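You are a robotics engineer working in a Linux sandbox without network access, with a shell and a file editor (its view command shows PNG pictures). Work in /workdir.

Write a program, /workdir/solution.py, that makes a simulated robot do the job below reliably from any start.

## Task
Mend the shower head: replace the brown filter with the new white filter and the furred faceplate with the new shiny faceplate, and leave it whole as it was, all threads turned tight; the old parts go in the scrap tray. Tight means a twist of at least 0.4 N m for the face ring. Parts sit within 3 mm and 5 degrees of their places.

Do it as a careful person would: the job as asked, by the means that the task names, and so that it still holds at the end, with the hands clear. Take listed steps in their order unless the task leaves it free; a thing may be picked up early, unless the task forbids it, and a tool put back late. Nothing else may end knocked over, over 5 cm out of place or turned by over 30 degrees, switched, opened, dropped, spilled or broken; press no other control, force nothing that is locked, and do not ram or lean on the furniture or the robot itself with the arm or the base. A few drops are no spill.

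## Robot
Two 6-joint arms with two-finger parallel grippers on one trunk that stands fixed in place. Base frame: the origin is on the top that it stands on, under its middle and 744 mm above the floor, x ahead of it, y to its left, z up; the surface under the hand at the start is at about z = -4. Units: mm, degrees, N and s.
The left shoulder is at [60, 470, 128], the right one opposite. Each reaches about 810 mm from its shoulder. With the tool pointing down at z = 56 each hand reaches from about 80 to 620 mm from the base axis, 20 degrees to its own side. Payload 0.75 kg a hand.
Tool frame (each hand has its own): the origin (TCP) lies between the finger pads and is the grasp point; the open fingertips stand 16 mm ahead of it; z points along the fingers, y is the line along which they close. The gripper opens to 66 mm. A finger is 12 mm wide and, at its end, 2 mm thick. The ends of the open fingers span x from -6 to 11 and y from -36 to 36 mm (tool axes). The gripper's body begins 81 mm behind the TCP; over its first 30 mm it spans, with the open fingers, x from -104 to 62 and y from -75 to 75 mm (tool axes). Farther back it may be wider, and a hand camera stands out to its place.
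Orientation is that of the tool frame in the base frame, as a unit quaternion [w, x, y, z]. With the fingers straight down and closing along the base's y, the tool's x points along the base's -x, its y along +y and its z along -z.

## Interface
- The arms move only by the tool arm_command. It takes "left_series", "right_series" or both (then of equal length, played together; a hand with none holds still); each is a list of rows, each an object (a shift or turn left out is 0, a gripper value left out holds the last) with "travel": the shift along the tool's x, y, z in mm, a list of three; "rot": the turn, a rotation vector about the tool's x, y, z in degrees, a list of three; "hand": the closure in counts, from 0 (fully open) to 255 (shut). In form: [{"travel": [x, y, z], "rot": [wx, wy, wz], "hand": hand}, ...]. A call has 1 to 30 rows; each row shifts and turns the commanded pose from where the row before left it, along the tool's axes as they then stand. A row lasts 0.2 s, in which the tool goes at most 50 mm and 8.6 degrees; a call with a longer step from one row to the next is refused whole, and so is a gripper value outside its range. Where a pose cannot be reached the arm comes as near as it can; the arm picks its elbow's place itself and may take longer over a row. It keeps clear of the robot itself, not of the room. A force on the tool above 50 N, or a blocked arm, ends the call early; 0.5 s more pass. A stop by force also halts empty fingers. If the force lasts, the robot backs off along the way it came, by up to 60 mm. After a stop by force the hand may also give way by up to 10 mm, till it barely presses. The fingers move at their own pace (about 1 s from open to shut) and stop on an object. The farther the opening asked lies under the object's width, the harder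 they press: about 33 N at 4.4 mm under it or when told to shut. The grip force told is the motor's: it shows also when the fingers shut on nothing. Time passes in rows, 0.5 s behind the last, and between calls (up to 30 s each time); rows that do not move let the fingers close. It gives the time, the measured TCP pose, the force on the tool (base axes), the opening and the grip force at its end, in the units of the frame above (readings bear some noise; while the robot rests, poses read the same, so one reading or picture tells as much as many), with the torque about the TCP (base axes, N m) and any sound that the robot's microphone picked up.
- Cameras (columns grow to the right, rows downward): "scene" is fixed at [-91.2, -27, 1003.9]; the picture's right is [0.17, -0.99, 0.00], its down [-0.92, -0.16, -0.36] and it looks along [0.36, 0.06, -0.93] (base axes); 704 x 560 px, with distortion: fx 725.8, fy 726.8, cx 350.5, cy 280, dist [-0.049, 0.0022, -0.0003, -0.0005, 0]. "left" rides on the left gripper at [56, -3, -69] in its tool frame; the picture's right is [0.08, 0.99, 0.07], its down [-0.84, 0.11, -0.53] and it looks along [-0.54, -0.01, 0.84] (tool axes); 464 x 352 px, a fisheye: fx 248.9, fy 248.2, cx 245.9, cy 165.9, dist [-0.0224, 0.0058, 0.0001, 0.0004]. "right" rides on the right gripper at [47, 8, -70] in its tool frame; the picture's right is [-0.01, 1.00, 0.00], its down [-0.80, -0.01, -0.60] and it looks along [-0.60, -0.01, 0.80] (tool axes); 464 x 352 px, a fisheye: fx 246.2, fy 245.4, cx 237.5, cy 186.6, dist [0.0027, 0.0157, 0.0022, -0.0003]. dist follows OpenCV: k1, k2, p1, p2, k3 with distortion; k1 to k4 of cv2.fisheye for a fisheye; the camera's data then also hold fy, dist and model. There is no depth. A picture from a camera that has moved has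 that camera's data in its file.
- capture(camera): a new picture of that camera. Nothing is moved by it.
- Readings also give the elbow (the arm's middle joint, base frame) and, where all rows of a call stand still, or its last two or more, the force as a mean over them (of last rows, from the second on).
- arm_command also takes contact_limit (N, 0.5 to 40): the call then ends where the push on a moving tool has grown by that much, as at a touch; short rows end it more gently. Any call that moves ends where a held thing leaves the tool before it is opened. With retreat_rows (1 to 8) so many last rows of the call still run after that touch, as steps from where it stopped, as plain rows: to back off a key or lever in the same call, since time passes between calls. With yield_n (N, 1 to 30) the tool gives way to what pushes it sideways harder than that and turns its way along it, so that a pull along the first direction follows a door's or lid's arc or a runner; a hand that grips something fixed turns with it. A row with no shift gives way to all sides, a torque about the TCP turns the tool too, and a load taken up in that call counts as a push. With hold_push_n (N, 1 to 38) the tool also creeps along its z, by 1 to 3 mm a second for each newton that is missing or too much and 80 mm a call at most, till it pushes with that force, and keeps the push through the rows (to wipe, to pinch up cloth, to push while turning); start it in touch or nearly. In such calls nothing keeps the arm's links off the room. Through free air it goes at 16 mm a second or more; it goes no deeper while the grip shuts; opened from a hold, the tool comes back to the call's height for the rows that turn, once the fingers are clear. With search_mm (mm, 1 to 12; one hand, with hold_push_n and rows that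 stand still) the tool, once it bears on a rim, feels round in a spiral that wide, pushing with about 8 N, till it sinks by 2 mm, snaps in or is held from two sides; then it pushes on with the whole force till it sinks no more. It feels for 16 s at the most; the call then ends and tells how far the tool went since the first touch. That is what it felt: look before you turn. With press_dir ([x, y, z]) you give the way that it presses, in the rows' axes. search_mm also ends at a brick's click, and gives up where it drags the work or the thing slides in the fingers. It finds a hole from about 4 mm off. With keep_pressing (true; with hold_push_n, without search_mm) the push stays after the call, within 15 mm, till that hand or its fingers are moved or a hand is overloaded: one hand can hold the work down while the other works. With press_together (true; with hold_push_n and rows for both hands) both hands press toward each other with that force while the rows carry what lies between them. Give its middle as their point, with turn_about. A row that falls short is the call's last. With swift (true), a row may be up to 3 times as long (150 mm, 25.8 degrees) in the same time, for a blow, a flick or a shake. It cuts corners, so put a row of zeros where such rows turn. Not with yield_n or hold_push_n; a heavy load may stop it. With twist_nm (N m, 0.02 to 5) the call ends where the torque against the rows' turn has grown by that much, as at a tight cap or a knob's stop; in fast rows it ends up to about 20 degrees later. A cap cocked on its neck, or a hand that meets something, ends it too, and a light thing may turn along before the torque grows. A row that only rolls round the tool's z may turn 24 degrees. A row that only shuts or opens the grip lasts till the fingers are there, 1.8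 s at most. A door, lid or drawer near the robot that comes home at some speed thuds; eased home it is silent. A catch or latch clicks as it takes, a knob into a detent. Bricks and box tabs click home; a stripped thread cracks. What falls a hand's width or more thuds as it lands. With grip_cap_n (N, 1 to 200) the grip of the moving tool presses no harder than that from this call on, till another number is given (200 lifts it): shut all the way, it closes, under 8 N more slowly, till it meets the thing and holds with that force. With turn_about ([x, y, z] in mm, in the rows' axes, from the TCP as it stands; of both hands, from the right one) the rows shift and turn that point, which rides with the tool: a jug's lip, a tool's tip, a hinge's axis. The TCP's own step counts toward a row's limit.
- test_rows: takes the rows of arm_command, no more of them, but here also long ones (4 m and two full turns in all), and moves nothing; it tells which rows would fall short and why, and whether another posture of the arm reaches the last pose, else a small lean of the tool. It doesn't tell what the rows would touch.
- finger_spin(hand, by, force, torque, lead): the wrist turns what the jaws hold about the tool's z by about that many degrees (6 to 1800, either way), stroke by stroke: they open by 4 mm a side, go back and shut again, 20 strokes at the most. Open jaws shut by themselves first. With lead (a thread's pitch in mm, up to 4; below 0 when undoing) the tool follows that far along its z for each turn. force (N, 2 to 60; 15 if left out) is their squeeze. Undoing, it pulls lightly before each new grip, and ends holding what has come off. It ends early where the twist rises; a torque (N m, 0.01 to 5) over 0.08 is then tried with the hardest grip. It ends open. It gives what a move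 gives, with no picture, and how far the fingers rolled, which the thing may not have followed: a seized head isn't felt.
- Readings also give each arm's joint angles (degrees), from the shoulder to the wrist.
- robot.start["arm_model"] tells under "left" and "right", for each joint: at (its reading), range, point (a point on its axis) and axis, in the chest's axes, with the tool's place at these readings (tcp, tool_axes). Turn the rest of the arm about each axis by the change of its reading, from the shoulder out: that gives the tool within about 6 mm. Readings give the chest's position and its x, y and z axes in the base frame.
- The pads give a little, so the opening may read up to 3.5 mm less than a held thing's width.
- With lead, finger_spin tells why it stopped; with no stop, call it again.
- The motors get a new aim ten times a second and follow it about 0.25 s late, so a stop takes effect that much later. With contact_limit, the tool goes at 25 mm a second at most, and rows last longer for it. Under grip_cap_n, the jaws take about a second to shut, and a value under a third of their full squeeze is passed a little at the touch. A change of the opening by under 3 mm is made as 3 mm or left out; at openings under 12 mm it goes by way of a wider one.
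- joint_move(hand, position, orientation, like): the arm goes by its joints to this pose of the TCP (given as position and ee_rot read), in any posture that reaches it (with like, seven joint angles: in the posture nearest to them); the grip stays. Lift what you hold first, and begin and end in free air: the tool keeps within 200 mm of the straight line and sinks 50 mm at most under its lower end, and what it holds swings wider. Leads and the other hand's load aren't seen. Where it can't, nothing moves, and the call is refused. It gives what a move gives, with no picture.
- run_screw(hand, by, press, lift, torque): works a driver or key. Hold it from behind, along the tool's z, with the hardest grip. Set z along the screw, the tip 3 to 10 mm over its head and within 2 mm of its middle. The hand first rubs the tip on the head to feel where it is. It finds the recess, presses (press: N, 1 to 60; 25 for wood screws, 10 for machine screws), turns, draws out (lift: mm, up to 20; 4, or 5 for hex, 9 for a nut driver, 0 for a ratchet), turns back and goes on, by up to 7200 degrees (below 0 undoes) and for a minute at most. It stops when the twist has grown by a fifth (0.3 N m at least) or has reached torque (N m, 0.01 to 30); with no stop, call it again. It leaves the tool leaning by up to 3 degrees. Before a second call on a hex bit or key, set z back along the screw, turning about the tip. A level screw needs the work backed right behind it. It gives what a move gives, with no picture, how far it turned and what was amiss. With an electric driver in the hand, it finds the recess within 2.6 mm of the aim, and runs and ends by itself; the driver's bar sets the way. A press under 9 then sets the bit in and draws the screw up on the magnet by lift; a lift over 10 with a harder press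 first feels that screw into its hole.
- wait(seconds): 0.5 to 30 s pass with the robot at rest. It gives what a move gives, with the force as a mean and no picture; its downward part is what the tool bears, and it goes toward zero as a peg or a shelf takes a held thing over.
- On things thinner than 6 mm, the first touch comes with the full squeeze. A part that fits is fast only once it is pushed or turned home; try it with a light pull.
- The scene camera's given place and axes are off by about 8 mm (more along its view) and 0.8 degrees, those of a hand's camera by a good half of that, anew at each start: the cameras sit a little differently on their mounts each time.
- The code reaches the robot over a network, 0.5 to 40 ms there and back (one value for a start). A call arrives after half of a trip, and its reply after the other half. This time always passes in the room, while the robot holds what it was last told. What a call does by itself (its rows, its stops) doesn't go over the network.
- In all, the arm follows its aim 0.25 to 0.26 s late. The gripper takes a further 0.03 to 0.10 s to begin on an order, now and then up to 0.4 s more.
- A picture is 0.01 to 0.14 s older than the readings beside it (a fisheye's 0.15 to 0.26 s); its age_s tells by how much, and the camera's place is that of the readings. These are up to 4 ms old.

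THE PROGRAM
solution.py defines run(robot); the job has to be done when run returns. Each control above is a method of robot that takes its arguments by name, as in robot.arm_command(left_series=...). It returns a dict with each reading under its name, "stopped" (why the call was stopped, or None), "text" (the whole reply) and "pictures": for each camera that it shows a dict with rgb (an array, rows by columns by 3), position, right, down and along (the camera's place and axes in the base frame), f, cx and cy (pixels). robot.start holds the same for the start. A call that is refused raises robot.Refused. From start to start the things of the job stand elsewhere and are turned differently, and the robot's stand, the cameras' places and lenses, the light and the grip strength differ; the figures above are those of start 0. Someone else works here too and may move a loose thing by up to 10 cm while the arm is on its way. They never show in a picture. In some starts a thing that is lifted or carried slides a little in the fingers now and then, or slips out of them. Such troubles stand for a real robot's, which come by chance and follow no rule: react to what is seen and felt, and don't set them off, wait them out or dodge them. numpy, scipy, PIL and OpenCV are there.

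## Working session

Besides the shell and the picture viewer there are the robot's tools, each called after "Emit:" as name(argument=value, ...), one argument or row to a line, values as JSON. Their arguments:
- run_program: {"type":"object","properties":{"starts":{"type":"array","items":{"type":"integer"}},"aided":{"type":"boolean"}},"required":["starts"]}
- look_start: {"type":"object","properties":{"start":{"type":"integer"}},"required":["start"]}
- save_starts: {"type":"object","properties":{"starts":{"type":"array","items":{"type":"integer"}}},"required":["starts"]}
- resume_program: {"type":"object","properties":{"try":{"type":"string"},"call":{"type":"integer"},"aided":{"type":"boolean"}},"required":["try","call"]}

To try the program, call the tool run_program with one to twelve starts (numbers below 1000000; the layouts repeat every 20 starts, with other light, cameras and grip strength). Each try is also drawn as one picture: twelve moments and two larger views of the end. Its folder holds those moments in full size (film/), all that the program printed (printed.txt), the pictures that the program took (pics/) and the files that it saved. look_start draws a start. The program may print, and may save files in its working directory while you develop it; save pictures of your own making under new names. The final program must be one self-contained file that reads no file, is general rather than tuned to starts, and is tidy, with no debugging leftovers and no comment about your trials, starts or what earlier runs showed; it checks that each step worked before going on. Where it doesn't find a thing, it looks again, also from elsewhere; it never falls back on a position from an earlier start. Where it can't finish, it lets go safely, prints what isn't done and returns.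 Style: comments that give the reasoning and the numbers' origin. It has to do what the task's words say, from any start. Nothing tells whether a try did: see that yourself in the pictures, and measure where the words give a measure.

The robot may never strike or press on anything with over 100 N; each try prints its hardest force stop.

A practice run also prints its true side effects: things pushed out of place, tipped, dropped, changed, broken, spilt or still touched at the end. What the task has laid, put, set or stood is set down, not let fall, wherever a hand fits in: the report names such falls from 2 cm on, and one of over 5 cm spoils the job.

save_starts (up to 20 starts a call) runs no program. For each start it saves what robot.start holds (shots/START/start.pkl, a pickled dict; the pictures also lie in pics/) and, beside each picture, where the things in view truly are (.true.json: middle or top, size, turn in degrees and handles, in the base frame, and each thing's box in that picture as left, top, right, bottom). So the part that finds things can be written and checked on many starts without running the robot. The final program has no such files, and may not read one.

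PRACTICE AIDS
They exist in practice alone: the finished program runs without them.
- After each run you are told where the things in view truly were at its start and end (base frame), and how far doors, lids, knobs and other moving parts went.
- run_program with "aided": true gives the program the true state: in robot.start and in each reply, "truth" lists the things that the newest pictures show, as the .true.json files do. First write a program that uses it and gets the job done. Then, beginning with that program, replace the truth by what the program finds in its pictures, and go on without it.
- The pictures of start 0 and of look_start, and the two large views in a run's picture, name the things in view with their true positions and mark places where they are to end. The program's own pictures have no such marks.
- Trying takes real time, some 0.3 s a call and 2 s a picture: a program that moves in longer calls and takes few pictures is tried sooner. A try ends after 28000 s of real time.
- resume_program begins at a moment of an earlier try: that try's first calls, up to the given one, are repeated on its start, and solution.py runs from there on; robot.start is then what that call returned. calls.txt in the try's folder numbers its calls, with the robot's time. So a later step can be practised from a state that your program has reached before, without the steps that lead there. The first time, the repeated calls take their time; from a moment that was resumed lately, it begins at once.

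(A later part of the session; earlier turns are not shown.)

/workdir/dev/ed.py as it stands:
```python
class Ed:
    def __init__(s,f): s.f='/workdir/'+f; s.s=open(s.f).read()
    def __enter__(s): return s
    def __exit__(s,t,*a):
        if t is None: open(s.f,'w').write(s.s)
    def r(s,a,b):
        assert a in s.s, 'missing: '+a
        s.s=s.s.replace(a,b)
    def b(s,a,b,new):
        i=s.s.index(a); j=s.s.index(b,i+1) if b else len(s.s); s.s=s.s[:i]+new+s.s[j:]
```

```bash
cd /workdir && ls && wc -l src/*.py && cat src/p4.py
```

```text
dev
dr.sh
lg.sh
mk.sh
pics
runs
shots
sm.sh
solution.py
src
src_plain
start0
v
   82 src/p0.py
  313 src/p1.py
  476 src/p2.py
   73 src/p3.py
  410 src/p4.py
  501 src/p5.py
 1855 total


class Bench:
    def __init__(self, robot):
        self.robot = robot
        self.left, self.right = self.arms = [Arm(robot, side) for side in ("left", "right")]
        self.head = Part("shower head", STAND, "navy", 50, 72)
        self.ring = Part("face ring", RING, "black", 56.9, 7, RING_SEAT, 29.2, 8.5, 8)
        self.old_plate = Part("furred faceplate", OLD_PLATE, "cream", 41.6, 8, RIM, 14.2, 1.5, 10, 12)
        self.new_plate = Part("shiny faceplate", NEW_PLATE, "speckled", 41.6, 8, RIM, 14.2, 1.5, 10, 12)
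        self.old_filter = Part("brown filter", OLD_FILTER, "brown", 34, 45, FILTER_SEAT, 40.2, 27, 27)
        self.new_filter = Part("white filter", NEW_FILTER, "blue", 34, 44, FILTER_SEAT, 40.2, 27, 48)
        self.parts = [self.head, self.ring, self.old_plate, self.new_plate, self.old_filter, self.new_filter]
        self.size, self.sightings = 1.0, []
        self.scene_error = np.zeros(3)
        self.leaflet = self.tray_walls = np.zeros((0, 3))
        self.tray = self.tray_half = None

    @property
    def table(self):
        return -4.0 if self.head.pose is None else self.head.pose[2, 3]

    def seat(self, part):
        return self.head.pose @ shift(UP * part.seat * self.size)

    def middle(self, part, pose):
        return apply(pose, UP * part.shape.height * self.size / 2)

    def resting(self, part, spot, turns=0, heading=0.0):
        """Pose of a part that rests with its middle over spot, so many quarter turns from upright."""
        pose = frame(rot(UP * heading) @ rot([0, 90 * turns + part.cant * (turns == 1), 0]))
        lowest = apply(pose, part.cloud * self.size)[:, 2].min()
        return shift(spot - [*self.middle(part, pose)[:2], lowest]) @ pose

    def over_head(self, pose):
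        return norm(pose[:2, 3] - self.head.pose[:2, 3]) < 30

    def in_tray(self, point):
        return (np.abs(apply(inv(self.tray), point)[:2]) < self.tray_half).all()

    def by_nearness(self, position):
        return sorted(self.arms, key=lambda arm: norm(arm.shoulder - position))

    def cloud(self, parts):
        return np.vstack([MAST, ARM_FEET, self.leaflet, self.tray_walls]
                         + [apply(part.pose, part.cloud * self.size) for part in parts if part.pose is not None])

    # ---- moving about

    def travel(self, arm, goal, alone=True):
        if alone:
            self.park(self.left if arm is self.right else self.right)
        cruise = self.table + (114 + (arm.load.tips if arm.load else 0)) * self.size + 40

        def raised(pose):
            return shift(UP * max(cruise - pose[2, 3], 0)) @ pose

        if arm.pose[2, 3] < cruise - 8:
            arm.glide(arm.forward(arm.within_reach(raised(arm.pose))), step=15)
        q = arm.within_reach(raised(goal))
        if norm(apart(arm.forward(q), arm.pose)) > 9:
            arm.swing(q)

    def park(self, arm):
        rest = arm.stance(np.array([290, arm.shoulder[1] * 0.85, 240]))
        if norm(apart(rest, arm.pose)) > 25:
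            self.travel(arm, rest, alone=False)

    def grasp(self, arm, part, pose, lean, turn):
        if quarters(pose):
            return arm.stance(apply(pose, UP * part.waist * self.size), lean, turn) @ shift([-2, 0, -11])
        point = apply(pose, UP * part.tips * self.size)
        if part is self.head:
            return arm.stance(point, lean, turn) @ shift([0, 0, -6])
        slope = np.sin(np.radians(lean))
        corner = max(11 * slope, -6 * slope) - 8 * slope ** 2
        return arm.stance(point + UP * corner, lean, turn) @ shift([-8 * slope, 0, -16])

    def span(self, part, in_hand):
        """A part's greatest width along the line in which the fingers close."""
        return (part.shape.height if abs(in_hand[1, 2]) > 0.7 else 2 * part.radius) * self.size

    def opening(self, part, in_hand):
        return min(66, self.span(part, in_hand) + 18)

    def rise(self, part):
        """How far a part rises off its seat till it is clear."""
        return part.overlap * self.size + 6

    def room(self, part, pose, *more):
        others = [other for other in self.parts if other is not part and other.pose is not None
                  and not (self.over_head(pose) and self.over_head(other.pose))]
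        return cKDTree(np.vstack([self.cloud(others), *more]))

    def best_grasp(self, arm, part, pose, lean, *more, by_ends=False):
        room, hand = self.room(part, pose, *more), None
        turns = sorted(range(-160, 161, 10), key=abs)
        if aslant(pose):
            along = (bearing(pose[:3, 2]) - bearing(apply(pose, UP * part.waist) - arm.shoulder) + 90 * by_ends) % 180
            turns = along, along - 180
        best = np.inf, None
        for turn in turns:
            effort = abs(turn) / 15 * (1 + abs(lean) / 20)
            if effort < best[0]:
                tool = self.grasp(arm, part, pose, lean, turn)
                hand = hand_cloud(self.opening(part, inv(tool) @ pose)) if hand is None else hand
                ends = tool, shift(UP * self.rise(part)) @ tool
                gap = min(room.query(apply(end, hand), distance_upper_bound=23)[0].min() for end in ends)
                cost = effort + max(0, 23 - gap) ** 2 / 4
                if gap > 8 and cost < best[0] and all(arm.solve(end) is not None for end in ends):
                    best = cost, tool
        return best

    def plan(self, part, target, arms=None, leans=(0, 10, 20, -15, 30, 40)):
        best = np.inf, None
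        long_and_lying = quarters(part.pose) == 1 and part.shape.height > 2 * part.radius
        for by_ends, lean, arm in product({False, long_and_lying}, leans, arms or self.by_nearness(target[:3, 3])):
            effort = abs(lean) / 3 + (lean / 10) ** 2 + 15 * by_ends
            if effort < best[0]:
                (take_cost, take), (give_cost, give) = (self.best_grasp(arm, part, pose, lean, by_ends=by_ends) for pose in (part.pose, target))
                if effort + take_cost + give_cost < best[0]:
                    best = effort + take_cost + give_cost, (arm, take, give)
        if best[1]: LOG('plan', part.name, best[0], best[1][0].side, 180 - tilt(best[1][1]))  # dev
        return best[1]

    def free_spots(self, arm, part):
        room, spots = cKDTree(self.cloud([other for other in self.parts if other is not part])), []
        for x in range(100, 400, 20):
            for y in range(-400, 401, 20):
                spot = np.array([x, y, self.table])
                gap = min(room.query(spot + UP * 15)[0], room.query(spot + UP * 110)[0] - 20)
                if not self.in_tray(spot) and 230 < norm(spot - arm.shoulder) < 540:
                    spots.append((norm(spot - self.head.pose[:3, 3]) + 0.3 * norm(spot - arm.shoulder) + 10 * max(0, 85 - gap), x, y))
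        return [np.array([x, y, self.table]) for _, x, y in sorted(spots)]

    # ---- calibration

    def find_camera(self, arm):
        for turn in (30, -30, -60, 0):
            picture = arm.look()
            picture.blind[3:-3, 3:-3] = 0
            seen = fit(picture, Fingers(arm.width), arm.pose, 1, [4, 4, 4, 0.25, 0.25, 0.25], reach=30)
            LOG('fingers', arm.side, seen.share, apart(seen.pose, arm.pose)[:3]); KEEP('fingers')
            if seen.share > 0.75:
                arm.mount = inv(seen.pose) @ picture.pose
                return
            self.travel(arm, arm.stance(arm.pose[:3, 3] * [1, 1, 0], -10, turn))
        raise Trouble(f"the {arm.side} hand's camera does not make out its fingers")

    def adjust(self):
        def unpack(x):
            mounts = [shift(UP * 16) @ frame(rot([*slant, 0])) @ shift(UP * -16) @ arm.mount for arm, slant in zip(self.arms, x[17:].reshape(2, 2))]
            return x[:12].reshape(2, 6), mounts, frame(rot(UP * x[15]), x[12:15]), x[16] / 100

        def misses(x):
            biases, mounts, head, size = unpack(x)
            rows = []
            for arm, motors, seen in self.sightings:
                i = self.arms.index(arm)
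                tool = arm.forward(motors + biases[i])
                miss = apart(head @ inv(mounts[i] @ frame(seen[:3, :3], seen[:3, 3] * size)), tool) / [0.5, 0.5, 0.5, 0.15, 0.15, 0.2]
                rows += [miss / (1 + miss @ miss / 24) ** 0.25, (tool - arm.forward(motors))[:3, 3] / 20]
            return np.concatenate(rows + [(biases / [2, 1.5, 1.5, 4, 4, 4]).ravel(), [(size - 1) / 0.05], x[17:] / 0.15])

        x = np.r_[self.left.bias, self.right.bias, self.head.pose[:3, 3], bearing(self.head.pose[:3, 0]), 100 * self.size, np.zeros(4)]
        biases, mounts, self.head.pose, self.size = unpack(least_squares(misses, x, max_nfev=6).x)
        for arm, bias, mount in zip(self.arms, biases, mounts):
            arm.bias, arm.mount = bias, mount

    def sight_head(self, arm):
        picture = arm.look()
        guesses = [self.head.pose] + [frame(rot(UP * yaw), spot) for spot in spot_heads(picture, self.table)[:2]
                                      for yaw in sorted(range(-84, 97, 12), key=abs)]
        best = Sighting(self.head.pose, 0, 0)
        for guess in guesses:
            seen = fit(picture, OLD_HEAD, guess, self.size, [20, 20, 20, 4, 4, 6], reach=30)
            if seen.count > 80 and seen.share > best.share:
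                best = seen
                KEEP('head')
            if best.share > 0.85:
                break
        if best.share < 0.7:
            return False
        if not self.sightings:
            self.head.pose = frame(rot(UP * bearing(best.pose[:3, 0])), best.pose[:3, 3])
        relative = inv(picture.pose) @ best.pose
        self.sightings.append((arm, arm.motors, frame(relative[:3, :3], relative[:3, 3] / self.size)))
        self.adjust()
        return True

    def calibrate(self, arm):
        good = 0
        for height, back, side, lean, turn in ((200, 20, 0, 0, 0), (175, 70, 50, 0, 0), (175, 70, -50, 0, 0), (165, 0, 0, 15, 0),
                                               (160, 0, 0, 0, 150), (160, 0, 0, 0, 75), (160, 0, 0, 0, -75), (160, 0, 0, 0, -150), (150, 0, 0, 0, 0)):
            foot = self.head.pose[:3, 3]
            out = unit((foot - arm.shoulder) * [1, 1, 0])
            view = foot + UP * height * self.size - back * out + side * np.cross(UP, out)
            self.travel(arm, arm.stance(view, lean, turn))
            good += self.sight_head(arm)
        LOG('calib', good, arm.bias, self.head.pose[:3, 3], '%.3f' % self.size)
        if good < 5:
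            raise Trouble(f"the {arm.side} hand's camera does not make out the shower head")

    # ---- looking

    def scene(self):
        picture = Picture(self.robot.capture(camera="scene")["pictures"]["scene"])
        picture.pose[:3, 3] -= self.scene_error
        return picture

    def overviews(self):
        for arm in self.arms:
            self.park(arm)
        yield self.scene()
        for y, x in ((300, 280), (130, 300), (130, 190), (0, 290), (0, 190)):
            for arm in self.arms[::-1]:
                self.travel(arm, arm.stance(np.array([x, y * np.sign(arm.shoulder[1]), 280])))
                yield arm.look()

    def look(self, arm):
        picture = arm.look()
        if self.over_head(arm.pose):
            seen = fit(picture, STAND, self.head.pose, self.size, [1, 1, 0.7, 0.15, 0.15, 0.5], 5, self.cover(self.head))
            offset = apply(self.head.pose, UP * RIM) - apply(seen.pose, UP * RIM)
            if norm(offset) > 0.9 and seen.share > 0.7: LOG('   stand', seen.share, seen.count, offset); KEEP('stand')  # dev
            if seen.share > 0.75 and seen.count > 40:
                arm.correct(offset)
                picture.pose = arm.pose @ arm.mount
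        return picture

    def cover(self, part):
        return ([(other.shape, other.pose) for other in self.parts if other is not part and other.pose is not None]
                + [(arm.load.shape, arm.pose @ arm.load.in_hand) for arm in self.arms if arm.load not in (None, part)])

    def sight(self, picture, part, guess, spread, reach, **options):
        if spread[0] > 5 and quarters(guess) == 1:
            spread = 8, 8, 5, 3, 3, 10
        seen = first = fit(picture, part.shape, guess, self.size, spread, reach, self.cover(part), **options)
        if spread[0] > 5 and first.share < 0.7:
            for offset in circle(7, 0, 8)[0] + apart(first.pose, guess)[:3] * [1, 1, 0]:
                other = fit(picture, part.shape, shift(offset) @ guess, self.size, spread, 5, self.cover(part), **options)
                if other.score > 1.15 * seen.score and other.share > seen.share:
                    seen = other
        return seen

    def see(self, picture, part, guesses, spread=(8, 8, 0.7, 0.3, 0.3, 0.1), reach=13, **options):
        best = Sighting(None, 0, 0)
        for guess in guesses:
            seen = self.sight(picture, part, guess, spread, reach, **options)
            if part.matches(seen) and seen.score > 1.15 * best.score:
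                best = seen
                LOG('  see', part.name, seen.share, seen.count, apart(seen.pose, guesses[0])); KEEP(part.name)
                if guess is guesses[0] and seen.share > 0.7:
                    break
        if not best.count: LOG('  unseen', part.name, seen.share); KEEP('no ' + part.name)
        return best.pose

    def best_of(self, picture, part, guesses):
        best = Sighting(None, 0.38, 0)
        shares = []  # dev
        for guess, spread, doubt in guesses:
            if best.share < 0.75:
                seen = self.sight(picture, part, guess, spread, 20 if spread[0] > 5 else 13)
                shares.append((doubt, round(seen.share, 2)))  # dev
                if aslant(guess) and not aslant(seen.pose):
                    continue
                if part.matches(seen) and seen.count > 25 and seen.share - doubt > best.share:
                    best = seen._replace(share=seen.share - doubt)
                    KEEP(part.name)
        LOG('  recognised', part.name, np.array(list(dict(sorted(shares)).values())), best.count, best.count and (self.middle(part, best.pose).round(), round(tilt(best.pose))))
        return best

    def see_on_head(self, picture, part):
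        seat, top = self.seat(part), shift(UP * part.overlap * self.size) @ self.seat(part)
        guesses = [(shift(UP * z) @ seat, (3, 3, 4, 2, 2, 0.1), 0) for z in (0, 8, 16, 28, 40)]
        guesses += [(shift(UP * z) @ top @ frame(rot(axis)), (5, 5, 5, 10, 10, 0.1), 0.1) for axis in circle(20, 0, 6)[0] for z in (-5, -15)]
        pose = self.best_of(picture, part, guesses).pose
        if pose is None or isinstance(part.shape, Perforated):
            return pose
        face = picture.project(apply(pose, circle(part.diameter / 2 - 4, part.shape.height, 24)[0] * self.size))
        tint = np.median(sample(picture.tones[part.tone], face[None]))
        LOG('  tint', part.name, float(tint))
        return pose if tint > 0.3 else None

    def spots(self, picture, part):
        known = picture.shadow(self.cloud([other for other in self.parts if other is not part]))
        view = picture.plan_view(picture.tones[part.tone] * (1 - known), self.table + 0.8 * part.shape.height)
        radius = part.diameter / 2
        score = disc_mean(view, radius) - 1.5 * disc_mean(view, radius + 30, radius + 16)
        return [spot + UP * self.table for spot in peaks(score * WORKTOP, 0.14)]

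    def recognise(self, picture, part, spot):
        eye = picture.pose[:3, 3]
        ray = spot + UP * 0.8 * part.shape.height - eye
        flat, leaning = (8, 8, 1.5, 0.7, 0.7, 0.1), (8, 8, 4, 10, 10, 0.1)
        guesses = [(self.resting(part, spot, turns), flat, 0.015 * turns) for turns in (0, 2)]
        for pose, _, doubt in guesses[:2]:
            guesses += [(frame(rot(axis), spot + UP * 10) @ shift(-spot) @ pose, leaning, doubt + 0.15) for axis in circle(20, 0, 6)[0]]
        for heading in range(0, 360, 20):
            lying = self.resting(part, spot, 1, heading)
            mark = apply(lying, UP * part.mark * self.size)
            guesses.append((shift(eye + ray * (mark[2] - eye[2]) / ray[2] - mark) @ lying, flat, 0.18))
        return self.best_of(picture, part, guesses)

    def look_at(self, part, pose, side=0):
        """A picture from above a place where the part may be, or None where no hand gets there."""
        middle = self.middle(part, pose)
        room, hand = cKDTree(self.cloud([] if self.over_head(pose) else self.parts)), hand_cloud(66)
        for arm in self.by_nearness(middle):
            for turn in sorted(range(-150, 151, 15), key=lambda turn: abs(turn - side)):
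                if self.over_head(pose):
                    tool = arm.stance(middle + UP * (self.table + 160 * self.size - middle[2]), 0, turn)
                else:
                    tool = arm.stance(middle, 0, turn) @ shift([70, 0, -160] - arm.mount[:3, 3])
                ends = tool, shift(UP * (self.table + 160 - tool[2, 3])) @ tool
                if all(arm.solve(end) is not None and room.query(apply(end, hand))[0].min() > 15 for end in ends):
                    arm.grip(66)
                    self.travel(arm, tool)
                    arm.glide(tool, step=15)
                    return self.look(arm)
        return None

    def inspect(self, part, rough):
        earlier = []
        for side in (0, 90, -90):
            picture, seen = self.look_at(part, shift(rough), side), Sighting(None, 0, 0)
            for spot in self.spots(picture, part) + [rough] if picture else []:
                if norm(spot - rough) < 60 and seen.share < 0.7:
                    seen = max(seen, self.recognise(picture, part, spot), key=lambda sighting: sighting.share)
            if seen.pose is None:
                break
            middle, axis = self.middle(part, seen.pose), seen.pose[:3, 2]
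            if (seen.share > 0.7 and tilt(seen.pose) < 5
                    or any(norm(middle - place) < 8 and axis @ direction > 0.9 for place, direction in earlier)):
                return seen.pose
            earlier.append((middle, axis))
            rough = np.r_[middle[:2], self.table]
        return None

    def find(self, part):
        if part.pose is None:
            picture = self.look_at(part, self.seat(part))
            part.pose = picture and self.see_on_head(picture, part)
        if part.pose is not None:
            return
        for overview in self.overviews():
            for rough in self.spots(overview, part):
                LOG('candidate', part.name, rough)
                part.pose = self.inspect(part, rough)
                if part.pose is not None:
                    return
        raise Trouble(f"the {part.name} is nowhere to be seen")

    def note_tray(self, found):
        if found:
            self.tray, self.tray_half = found
            box = box_cloud((*-self.tray_half, 0), (*self.tray_half, 30))
            self.tray_walls = apply(self.tray, box[(np.abs(box[:, :2]) == self.tray_half).any(1)])
            LOG('tray', self.tray[:2, 3], bearing(self.tray[:3, 0]), 2 * self.tray_half)
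        return bool(found)

    def find_tray(self):
        for picture in self.overviews():
            if self.note_tray(spot_tray(picture, self.table)):
                middle = self.tray[:3, 3]
                arm = self.by_nearness(middle)[0]
                if arm.load:
                    return
                turn = (bearing(self.tray[:3, 0]) - bearing(middle - arm.shoulder)) % 180 - 90
                ahead = apply(arm.mount, [0, -115, 335])
                self.travel(arm, arm.stance(middle, 0, turn) @ shift(-ahead))
                if self.note_tray(spot_tray(arm.look(), self.table)):
                    return
        raise Trouble("the scrap tray is nowhere to be seen")

    def find_head(self):
        for picture in self.overviews():
            for spot in spot_heads(picture, self.table)[:1]:
                self.head.pose, self.sightings = shift(spot), []
                arm = self.by_nearness(spot)[0]
                self.travel(arm, arm.stance(spot + UP * 220))
                if self.sight_head(arm):
                    return
        raise Trouble("the shower head is nowhere to be seen")

    def survey(self):
        for arm in sorted(self.arms, key=lambda arm: norm(arm.told[:3, 3] - arm.shoulder)):
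            arm.regain_command()
            arm.grip(66)
            self.park(arm)
        for arm in self.arms:
            self.find_camera(arm)
        self.find_head()
        for arm in self.by_nearness(self.head.pose[:3, 3]):
            self.calibrate(arm)
        for part in (self.ring, self.old_plate, self.old_filter):
            part.pose = self.seat(part)
        picture = next(self.overviews())
        for spot in spot_heads(picture, self.table)[:1]:
            if norm(spot - self.head.pose[:3, 3]) < 60:
                self.scene_error += spot - self.head.pose[:3, 3]
        picture = self.scene()
        picture.blind |= picture.shadow(apply(self.head.pose, drum_cloud(28, 0, 114) * self.size))
        leaflet = spot_leaflet(picture, self.table)
        self.leaflet = self.leaflet if leaflet is None else leaflet
        self.find_tray()
        for part in (self.new_filter, self.new_plate):
            for spot in self.spots(picture, part)[:1]:
                part.pose = shift(spot)
                LOG('spot', part.name, spot)
```

```bash
cd /workdir && cat dev/doc.py && cat dev/final.py && cat dev/names.py && cat mk.sh
```

```text
import re
from ed import Ed
class Doc(Ed):
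    def d(s, head, text, after=''):
        """Give the def or class that begins with head a docstring (replacing one that it has)."""
        i=s.s.index(head, s.s.index(after)); k=s.s.rfind('\n',0,i)+1; pad=' '*(len(s.s[k:])-len(s.s[k:].lstrip(' '))+4)
        j=s.s.index(':\n',i)+2; e=j
        if s.s[j:].lstrip().startswith('"""'): e=s.s.index('"""\n',j+len(pad)+3)+4
        L=text.strip('\n').split('\n')
        body=pad+'"""'+L[0]+('"""\n' if len(L)==1 else '\n'+''.join((pad+l if l else '')+'\n' for l in L[1:])+pad+'"""\n')
        s.s=s.s[:j]+body+('\n' if head.startswith('class') else '')+s.s[e:]
    def c(s, line, text, after=''):
        """Put a comment above the line that holds `line`."""
        i=s.s.index(line, s.s.index(after)); k=s.s.rfind('\n',0,i)+1; pad=' '*(len(s.s[k:])-len(s.s[k:].lstrip(' ')))
        s.s=s.s[:k]+''.join(pad+'# '+l+'\n' for l in text.strip('\n').split('\n'))+s.s[k:]
# final.py [srcdir] [out]: join the sources without the development hooks
import re,sys
src=sys.argv[1] if len(sys.argv)>1 else '/workdir/src'; out=sys.argv[2] if len(sys.argv)>2 else '/workdir/solution.py'
s=''.join(open(f'{src}/p{i}.py').read() for i in (0,2,1,3,4,5))
open(out,'w').write(''.join(l for l in s.splitlines(True) if not re.match(r'\s*(LOG|KEEP|TRUE|DBG|DRAW|CHECKPOINT)\(',l) and not l.rstrip().endswith('# dev')))
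import ast,builtins,sys,symtable
src=open('/workdir/solution.py').read(); top=symtable.symtable(src,'s','exec')
known={s.get_name() for s in top.get_symbols() if s.is_assigned() or s.is_imported() or s.is_namespace()}|set(dir(builtins))
def walk(t):
    for s in t.get_symbols():
        if s.is_global() and s.is_referenced() and s.get_name() not in known: print('undefined',s.get_name(),t.get_name())
    for c in t.get_children(): walk(c)
walk(top)
tree=ast.parse(src); defined=set(); used=set()
for n in ast.walk(tree):
    if isinstance(n,ast.FunctionDef): defined.add(n.name)
    if isinstance(n,ast.Name) and isinstance(n.ctx,ast.Store): defined.add(n.id)
    if isinstance(n,ast.Attribute):
        if isinstance(n.ctx,ast.Store): defined.add(n.attr)
        elif isinstance(n.value,ast.Name) and n.value.id in('self','arm','part','holder','picture'): used.add(n.attr)
if used-defined-{'_replace'}: print('attrs',used-defined)
#!/bin/bash
cd /workdir; cat src/p0.py src/p2.py src/p1.py src/p[3-9].py dev/logw.py "$@" > solution.py
python3 dev/names.py
```

```bash
cd /workdir && cat src/p5.py
```

```text
class Repair(Bench):
    # ---- taking and giving

    def reach_round(self, arm, part, tool, alone=True):
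        arm.grip(self.opening(part, inv(tool) @ part.pose))
        self.travel(arm, tool, alone)
        top = apply(part.pose, part.cloud * self.size)[:, 2].max() - apply(tool, [[-6, 0, 16], [11, 0, 16]])[:, 2].min()
        for height in (top + 30, top + 7, 0):
            picture = self.look(arm)
            if picture.shows(picture.project(self.middle(part, part.pose))):
                seen = self.see(picture, part, [part.pose])
                if seen is None:
                    part.pose = None
                    raise Trouble(f"the {part.name} is not where it was")
                moved = shift((self.middle(part, seen) - self.middle(part, part.pose)) * [1, 1, 0])
                tool, part.pose = moved @ tool, moved @ part.pose
            if height == 0:
                arm.settle(shift(UP * (top + 7)) @ tool, 1.2, 3.0)
            arm.glide(arm.forward(arm.within_reach(shift(UP * height) @ tool)), step=10 if height > top + 10 else 5)
        arm.settle(tool, 0.8, 1.2)
        return tool

    def close_on(self, arm, part):
        arm.shut()
        in_hand = inv(arm.pose) @ part.pose
        excess = arm.width - (self.span(part, in_hand) if quarters(part.pose) else part.diameter * self.size)
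        LOG('  closed', part.name, excess)
        if not -6 < excess < 2:
            part.pose = None
            part.tips += 2 * (0 < excess < 20 and part is not self.ring)
            raise Trouble(f"the fingers missed the {part.name}")
        in_hand[1, 3] -= self.middle(part, in_hand)[1]
        arm.load, part.in_hand, part.pose = part, in_hand, None

    def pick(self, arm, part, tool):
        tool = self.reach_round(arm, part, tool)
        self.close_on(arm, part)
        arm.glide(shift(UP * self.rise(part)) @ tool, step=4)

    def see_load(self, arm):
        part, picture = arm.load, self.look(arm)
        guesses = [arm.pose @ shift(UP * 10) @ nudge([0, 0, slide, 0, turn, 0]) @ shift(UP * -10) @ part.in_hand
                   for turn in (0, 15, -15, 30, -30) for slide in (0, 5)]
        seen = self.see(picture, part, guesses, (3, 1.5, 3, 1.5, 4, 0.1), axes=arm.pose[:3, :3])
        if seen is None:
            raise Trouble(f"the {part.name} is not in the hand as it was")
        part.in_hand = inv(arm.pose) @ seen
        return picture

    def aim(self, arm, tool, target):
        axis = (tool @ arm.load.in_hand)[:3, 2]
        tool = frame(rot(np.degrees(np.cross(axis, target[:3, 2])))) @ tool
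        return shift(apart(target, tool @ arm.load.in_hand)[:3]) @ tool

    def let_go(self, arm):
        part = arm.load
        arm.press(0)
        arm.load, part.pose = None, arm.pose @ part.in_hand
        arm.grip(self.opening(part, part.in_hand))

    def lower(self, arm, tool):
        idle = max(arm.force[2], 4)
        for depth in range(-2, 20, 3):
            arm.glide(shift(UP * -depth) @ tool, step=3, free=False)
            if arm.pose[2, 3] > tool[2, 3] - depth + 2.0 or arm.force[2] > idle + 6:
                break
        LOG('  down', arm.load.name, depth, apart(arm.pose, tool)[:3], arm.force)
        self.let_go(arm)

    def set_down(self, arm, tool, target):
        part = arm.load
        self.travel(arm, tool, alone=False)
        for height in (40, 8):
            if self.in_tray(target[:3, 3]):
                self.check_tray(self.look(arm))
            self.see_load(arm)
            tool = self.aim(arm, tool, target)
            arm.glide(arm.forward(arm.within_reach(shift(UP * height) @ tool)), step=10)
        self.lower(arm, tool)
        arm.glide(shift(UP * 30) @ arm.pose)
        part.pose = self.see(self.look(arm), part, [target])

    def check_tray(self, picture):
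        red = largest_patch(red_cells(picture, self.table))
        beyond = (np.abs(apply(inv(self.tray), GRID)[..., :2]) - self.tray_half).max(2)
        due = (beyond < 0) & np.all([picture.shows(picture.project(GRID + UP * (self.table + z))) for z in (6, 28)], axis=0)
        LOG('  tray cells', red.sum(), due.sum(), (red & (beyond > 12)).sum())
        if (red & (beyond > 12)).sum() > 60 or red.sum() < 0.2 * due.sum() - 50:
            for part in self.parts:
                if part.pose is not None and self.in_tray(part.pose[:3, 3]):
                    part.pose = None
            self.tray = None
            raise Trouble("the scrap tray is not where it was")

    def carry(self, part, spot, heading):
        """Put a part down at spot, lying as it does."""
        turns = quarters(part.pose)
        arm, give = self.fetch(part, self.resting(part, spot, turns, heading))
        self.set_down(arm, give, self.resting(part, spot, turns, bearing((give @ part.in_hand)[:3, 2])))
        self.find(part)

    def move_toward(self, arm, part):
        for spot in self.free_spots(arm, part)[:40:4]:
            heading = bearing(part.pose[:3, 2])
            if self.plan(part, self.resting(part, spot, quarters(part.pose), heading)):
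                return self.carry(part, spot, heading)

    def fetch(self, part, target, **choice):
        loose = [other for other in self.parts if other.pose is not None and not self.over_head(other.pose)]
        crowding = [other for other in loose if other is not part and norm(apart(other.pose, part.pose)[:2]) < 110
                    and not self.in_tray(other.pose[:3, 3])]
        plan = self.plan(part, target, **choice)
        for moved in (part, *crowding, part):
            if plan is None:
                self.move_toward((choice.get("arms") or self.by_nearness(target[:3, 3]))[0], moved)
                plan = self.plan(part, target, **choice)
        if plan is None or quarters(part.pose) != quarters(target):
            raise Trouble(f"no hand can carry the {part.name} to its place")
        arm, take, give = plan
        self.pick(arm, part, take)
        return arm, give

    def tipping_place(self, part):
        room, hand = cKDTree(self.cloud([other for other in self.parts if other is not part])), hand_cloud(66)
        spots = {arm: self.free_spots(arm, part) for arm in self.by_nearness(part.pose[:3, 3])}
        for gap in (30, 12):
            for arm in spots:
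                for turn in (80, -80, 55, -55, 110, -110):
                    for spot in spots[arm]:
                        tools = [arm.stance(spot + UP * 20, lean, turn) for lean in (-47, 55, -25, 25, 0)]
                        swept = np.vstack([apply(tool, hand) for tool in tools])
                        if (norm(swept[:, :2], axis=1).min() > 140 and room.query(swept, distance_upper_bound=gap)[0].min() > gap
                                and all(arm.solve(shift(UP * z) @ tool) is not None for tool in tools for z in (0, 35))):
                            return arm, spot, bearing(spot - arm.shoulder) + turn
        raise Trouble(f"there is no room to stand the {part.name} up")

    def stand_up(self, part):
        self.find(part)
        if tilt(part.pose) < 9:
            return
        arm, spot, ahead = self.tipping_place(part)
        LOG('tipping place', arm.side, spot, ahead)
        self.carry(part, spot, ahead)
        turns = quarters(part.pose)
        if not turns:
            return
        heading = bearing(part.pose[:3, 2]) if turns == 1 else ahead + 180
        outward = np.cos(np.radians(heading - ahead)) > 0
        spot = np.r_[self.middle(part, part.pose)[:2], self.table]
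        turn = (heading - bearing(spot - arm.shoulder) + 180 * outward) % 360 - 180
        before, after = (-43, 52) if outward else (52, -43)
        part.pose = self.resting(part, spot, turns, heading)
        self.reach_round(arm, part, self.grasp(arm, part, part.pose, 0, turn))
        for left in range(turns - 1, -1, -1):
            target = self.resting(part, np.r_[self.middle(part, part.pose)[:2], self.table], left, heading)
            angle = min(tilt(part.pose) - tilt(target), 95) * np.sign(after - before)
            take = self.grasp(arm, part, part.pose, 4.5 - angle / 2, turn)
            arm.glide(take)
            arm.settle(take, 1.2, 1.2)
            TRUE(part.name)
            self.close_on(arm, part)
            give = take @ frame(rot([0, -angle, 0]))
            give = shift(self.middle(part, target) - self.middle(part, give @ part.in_hand)) @ give
            arm.glide(shift(UP * 25) @ take)
            arm.glide(shift(UP * 20) @ give)
            arm.glide(shift(UP * 10) @ give)
            TRUE(part.name)
            self.lower(arm, shift(UP * 4) @ give)
            TRUE(part.name)
            part.pose = shift((self.middle(part, part.pose) - self.middle(part, target)) * [1, 1, 0]) @ target
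        arm.glide(shift(UP * 70) @ arm.pose)
        spot, part.pose = part.pose[:3, 3], None
        part.pose = self.inspect(part, spot)
        if part.pose is None or quarters(part.pose):
            raise Trouble(f"the {part.name} does not stand upright")

    def slide_on(self, part, target):
        mouth = part.overlap * self.size
        arm, tool = self.fetch(part, target)
        self.travel(arm, tool)
        for attempt in range(8):
            aside = shift(rot(UP * 137.5 * attempt)[:, 0] * 0.8 * np.sqrt(max(attempt - 1, 0)))
            for height in (7 if attempt else 22, 7, 5):
                self.see_load(arm)
                tool = self.aim(arm, tool, aside @ target)
                arm.glide(arm.forward(arm.within_reach(shift(UP * (mouth + height)) @ tool)), step=8)
            arm.settle(shift(UP * (mouth + 5)) @ tool, 0.45, 1.5)
            done = arm.feel_down(shift(UP * (mouth - 5)) @ tool, 3)
            if part is self.new_filter:
                done = arm.push_down(tool) < mouth - 4
            else:
                done = done and arm.feel_down(shift(-UP) @ tool, 3.5)
            LOG('  slid', arm.load.name, done, apart(arm.pose, tool)[:3], apart(target, self.seat(arm.load))[:2])
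            if done:
                self.let_go(arm)
                return arm
            TRUE(arm.load.name, 'body')
            arm.glide(shift(UP * (mouth + 7)) @ tool, step=4, free=False)
        raise Trouble(f"the {part.name} does not go onto its seat")

    def sits(self, part, within):
        miss = apart(part.pose, self.seat(part))
        LOG('SITS', part.name, miss[:3], tilt(part.pose), within)
        return norm(miss[:2]) < 3 + within / 5 and miss[2] < within and tilt(part.pose) < 4 + within / 2

    def check_seated(self, arm, part, within):
        arm.glide(arm.forward(arm.within_reach(shift(UP * 30) @ arm.pose)))
        arm.grip(66)
        part.pose = self.see_on_head(self.look(arm), part)
        TRUE(part.name, 'body')
        if part.pose is None or not self.sits(part, within):
            raise Trouble(f"the {part.name} is not on its seat")

    # ---- the face ring

    @property
    def ring_arm(self):
        return self.by_nearness(self.head.pose[:3, 3])[0]

    def grip_ring(self, turn):
        arm, ring = self.ring_arm, self.ring
        if arm.load:
            self.let_go(arm)
            ring.pose = shift(ring.pose[:3, 3])
            arm.swing(arm.within_reach(self.grasp(arm, ring, ring.pose, 0, turn)))
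            seen = self.see(self.look(arm), ring, [ring.pose], (2, 2, 3, 1.5, 1.5, 0.1))
            if seen is None:
                ring.pose = None
                raise Trouble("the face ring does not sit square")
            ring.pose = shift(seen[:3, 3])
            arm.settle(self.grasp(arm, ring, ring.pose, 0, turn), 0.7, 1.2)
        else:
            self.reach_round(arm, ring, self.grasp(arm, ring, ring.pose, 0, turn))
        self.close_on(arm, ring)

    def ring_comes_free(self, arm):
        tool, seat = arm.pose, self.seat(self.old_plate)
        arm.glide(shift(UP * 9) @ tool, step=3, free=False)
        holes = fit(self.look(arm), NEW_PLATE, seat, self.size, (2, 2, 6, 0.5, 0.5, 0.1), 20)
        LOG('trial', apart(arm.pose, tool)[:3], holes.share, apart(holes.pose, seat)[:3])
        if arm.pose[2, 3] > tool[2, 3] + 5 and holes.share > 0.5 and holes.pose[2, 3] < seat[2, 3] + 2.5:
            arm.glide(shift(UP * 30) @ tool, step=4)
            return True
        arm.glide(tool, step=3, free=False)
        return False

    def take_ring_off(self):
        arm, ring = self.ring_arm, self.ring
        self.stand_up(ring)
        if not self.over_head(ring.pose):
            return
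        for stroke in range(10):
            self.grip_ring(-160)
            jammed = not arm.roll(-320, 8, 2 * self.size, twist=0.4 if stroke else None)
            LOG('undo', jammed, RING_LIFT(self), arm.twist)
            if jammed:
                arm.roll(20, 4)
            if (jammed or stroke >= 2) and self.ring_comes_free(arm):
                self.set_down(arm, *self.place_aside(arm, ring))
                return self.find(ring)
        raise Trouble("the face ring does not come off")

    def place_aside(self, arm, part):
        for spot in self.free_spots(arm, part):
            tool = self.best_grasp(arm, part, shift(spot), 0)[1]
            if tool is not None:
                return tool, shift(spot)
        raise Trouble(f"there is no room for the {part.name}")

    def tighten(self, arm, idle):
        self.grip_ring(30)
        twists = [0]
        while len(twists) < 40 and twists[-1] < 0.72:
            arm.roll(1.2, 2)
            twists.append(arm.twist - idle)
        LOG('tight', idle, np.array(twists))
        return max(twists) > 0.5

    def hook_ring_on(self, arm):
        lip, face = UP * 11.6 * self.size, UP * 20 * self.size
        top = apply(self.new_plate.pose, face)
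        self.fetch(self.ring, shift(top - lip), arms=[arm], leans=[0])
        level = self.grasp(arm, self.ring, shift(top - lip), 0, 0)
        self.travel(arm, level)

        def cocked(height, aside, angle):
            return frame(rot(np.cross(UP, low) * angle), top + UP * height + low * aside) @ shift(-top) @ tool

        for low in (-level[:3, 0], level[:3, 0]) * 3:
            for height in (23, 8, 8):
                plate = fit(self.see_load(arm), NEW_PLATE, self.new_plate.pose, self.size, (2, 2, 3, 0.5, 0.5, 0.1), 13)
                if plate.share > NEW_PLATE.enough:
                    top = apply(plate.pose, face)
                tool = self.aim(arm, level, shift(top - lip))
                arm.glide(shift(UP * height) @ tool)
            if arm.solve(cocked(7, 3, 11), bend=15) is None:
                continue
            arm.glide(cocked(7, 3, 11), step=1.5)
            arm.glide(cocked(1.3, 3, 11), step=1.5)
            arm.settle(cocked(1.3, 3, 11), 1.0, 0.6)
            for stage in ((1.3, -4.5, 11), (-3, -4.5, 0), (-5, -2, 0), (-9, 0, 0)):
                arm.glide(cocked(*stage), step=1.5, free=False)
            LOG('  hooked', apart(arm.pose, tool)[:3], top - apply(self.seat(self.new_plate), face))
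            if arm.pose[2, 3] < tool[2, 3] - 3:
                return
            arm.glide(shift(UP * 23) @ tool, step=3, free=False)
        raise Trouble("the face ring does not go over the faceplate")

    def screw_ring_on(self):
        arm, ring = self.ring_arm, self.ring
        self.stand_up(ring)
        if not self.sits(ring, 15):
            self.fit_plate()
            self.hook_ring_on(arm)
        idle, tight = [0.15], False
        for _ in range(12):
            self.grip_ring(160)
            arm.press(2)
            if arm.roll(320, 3, 2 * self.size, twist=0.35):
                idle.append(arm.twist)
                LOG('screw', RING_LIFT(self), arm.twist)
            elif self.tighten(arm, np.median(idle)):
                tight = True
                break
        self.let_go(arm)
        self.check_seated(arm, ring, 15)
        if not (tight and self.sits(ring, 2.5)):
            self.take_ring_off()
            ring.pose = None
            raise Trouble("the face ring did not get tight on its seat")

    # ---- the old parts

    def tray_spot(self, part):
        other = self.old_filter if part is self.old_plate else self.old_plate
        self.find(other)
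        ends = apply(self.tray, [[side * 0.42 * self.tray_half[0], 0, 4] for side in (-1, 1)])
        return max(ends, key=lambda spot: norm(spot - self.middle(other, other.pose)))

    def scrap(self, part):
        self.find(part)
        spot, across = self.tray_spot(part), bearing(self.tray[:3, 1])
        if part is self.old_filter and self.sits(part, 40):
            self.pull_filter()
        elif not self.in_tray(self.middle(part, part.pose)) or self.plan(part, self.resting(part, spot, quarters(part.pose), across)):
            self.carry(part, spot, across)
        self.find(part)
        if not self.in_tray(self.middle(part, part.pose)):
            raise Trouble(f"the {part.name} is not in the scrap tray")

    def plan_pull(self):
        best, hand = (np.inf, None, None), hand_cloud(66)
        for lean in (78, 70, 62):
            hold_cost, hold = self.best_grasp(self.right, self.head, self.head.pose, lean)
            for other_lean in (0, 10, -10, 20, -20, 30, -30):
                effort = hold_cost + abs(other_lean) / 2
                if effort < best[0]:
                    cost, take = self.best_grasp(self.left, self.old_filter, self.old_filter.pose, other_lean, apply(hold, hand[hand[:, 2] < -40]))
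                    if effort + cost < best[0]:
                        best = effort + cost, hold, take
        LOG('pull plan', best[0])
        if best[1] is None:
            raise Trouble("the two hands do not fit round the shower head")
        return best[1:]

    def hold_body(self, arm, tool):
        arm.grip(66)
        self.travel(arm, shift(UP * 120) @ tool)
        arm.glide(shift(UP * 45) @ tool, step=10)
        seen = self.see(arm.look(), self.old_filter, [self.old_filter.pose], (3, 3, 3, 0.3, 0.3, 0.1), 30)
        if seen is not None:
            tool = tool @ shift([0, apart(seen, self.old_filter.pose)[:3] @ tool[:3, 1], 0])
        arm.glide(tool)
        arm.settle(tool, 0.8, 2.0)
        arm.shut()
        if abs(arm.width - self.head.diameter * self.size) > 5:
            raise Trouble("the fingers missed the body of the shower head")
        for _ in range(2):
            arm.press(7, 7 * tool[:3, 1])
        LOG('hold', arm.width - 50 * self.size, (inv(tool) @ arm.pose)[:3, 3], arm.force)

    def pull_filter(self):
        part, arm, holder = self.old_filter, self.left, self.right
        hold, take = self.plan_pull()
        target = shift(self.tray_spot(part))
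        lean = np.degrees(np.arcsin(-take[2, 0]))
        give = self.best_grasp(arm, part, target, lean)[1]
        if give is None:
            raise Trouble("the left hand does not get into the scrap tray")
        self.hold_body(holder, hold)
        take = self.reach_round(arm, part, take, alone=False)
        self.close_on(arm, part)
        start, level, newtons = arm.command, holder.pose[2, 3], 7
        for height in range(8, 130, 8):
            arm.play([shift(UP * (height - 4)) @ start, shift(UP * height) @ start])
            holder.read(arm.reply)
            if arm.pose[2, 3] - take[2, 3] > self.rise(part) - 3:
                break
            if holder.pose[2, 3] > level + 2:
                newtons = min(newtons + 5, 25)
                holder.press(newtons, 7 * hold[:3, 1])
            LOG('pull', height, apart(arm.pose, take)[:3], arm.force[2], apart(holder.pose, hold)[:3])
        else:
            raise Trouble("the brown filter is stuck")
        arm.glide(shift(UP * self.rise(part)) @ take, step=4)
        self.set_down(arm, give, target)
        self.withdraw(holder)

    def withdraw(self, arm):
        arm.load = None
        arm.press(0)
        arm.grip(66)
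        if tilt(arm.pose) < 125:
            arm.glide(shift(UP * 110) @ arm.pose, step=10)
        self.park(arm)

    # ---- the new parts

    def fit_filter(self):
        part = self.new_filter
        part.pose = None
        self.stand_up(part)
        if not self.sits(part, 36):
            self.check_seated(self.slide_on(part, self.seat(part)), part, 36)
        arm = self.ring_arm
        top = arm.stance(apply(part.pose, UP * part.shape.height * self.size)) @ shift([-2, 0, -16])
        home = shift(UP * (self.seat(part)[2, 3] - part.pose[2, 3])) @ top
        self.travel(arm, shift(UP * 25) @ top)
        self.look(arm)
        arm.grip(18)
        arm.glide(shift(UP * 6) @ top)
        arm.settle(shift(UP * 6) @ top, 1.0, 2.0)
        arm.push_down(shift(UP * -6) @ home)
        self.check_seated(arm, part, 2.5)

    def fit_plate(self):
        part = self.new_plate
        part.pose = None
        self.stand_up(part)
        if not self.sits(part, 2):
            target = shift([*apply(self.new_filter.pose, UP * 54 * self.size)[:2], self.seat(part)[2, 3]])
            self.check_seated(self.slide_on(part, target), part, 2)

    # ---- the whole job

    def recover(self):
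        for arm in self.arms:
            arm.read(self.robot.wait(seconds=1))
            arm.regain_command()
        tray_moved = self.head.pose is not None and self.tray is None
        for arm in self.arms:
            part = arm.load
            if part and arm.width > 8:
                held = arm.pose @ part.in_hand
                if not (self.over_head(held) and held[2, 3] < self.seat(part)[2, 3] + part.overlap * self.size):
                    if self.tray is None:
                        self.withdraw(self.left if arm is self.right else self.right)
                        self.find_tray()
                    tool, target = self.place_aside(arm, part)
                    tool = self.aim(arm, tool, target)
                    self.travel(arm, tool, alone=False)
                    arm.glide(shift(UP * 15) @ tool, step=10)
                    self.lower(arm, tool)
                    part.pose = None
            self.withdraw(arm)
        if tray_moved:
            self.find_tray()

    def attempt(self, name, step):
        for failures in range(self.ATTEMPTS + 1):
            try:
                if failures:
                    self.recover()
                if failures < self.ATTEMPTS:
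                    CHECKPOINT(self, name)
                    step()
                    return True
            except Exception as trouble:
                print(f"Could not {name}: {trouble}")
                LOG('TROUBLE', trouble if isinstance(trouble, Trouble) else traceback.format_exc()); TRUE('')
        return False

    def mend(self):
        steps = [("find the things", self.survey),
                 ("take the face ring off", self.take_ring_off),
                 ("scrap the furred faceplate", lambda: self.scrap(self.old_plate)),
                 ("scrap the brown filter", lambda: self.scrap(self.old_filter)),
                 ("fit the white filter", self.fit_filter),
                 ("fit the shiny faceplate", self.fit_plate),
                 ("screw the face ring tight", self.screw_ring_on),
                 ("take the hands away", lambda: self.park(self.ring_arm))]
        steps = STEPS(steps)  # dev
        while steps and self.attempt(*steps[0]):
            del steps[0]
        print("Not done: " + "; ".join(name for name, _ in steps) if steps else "The shower head is mended.")


def run(robot):
    Repair(robot).mend()
```

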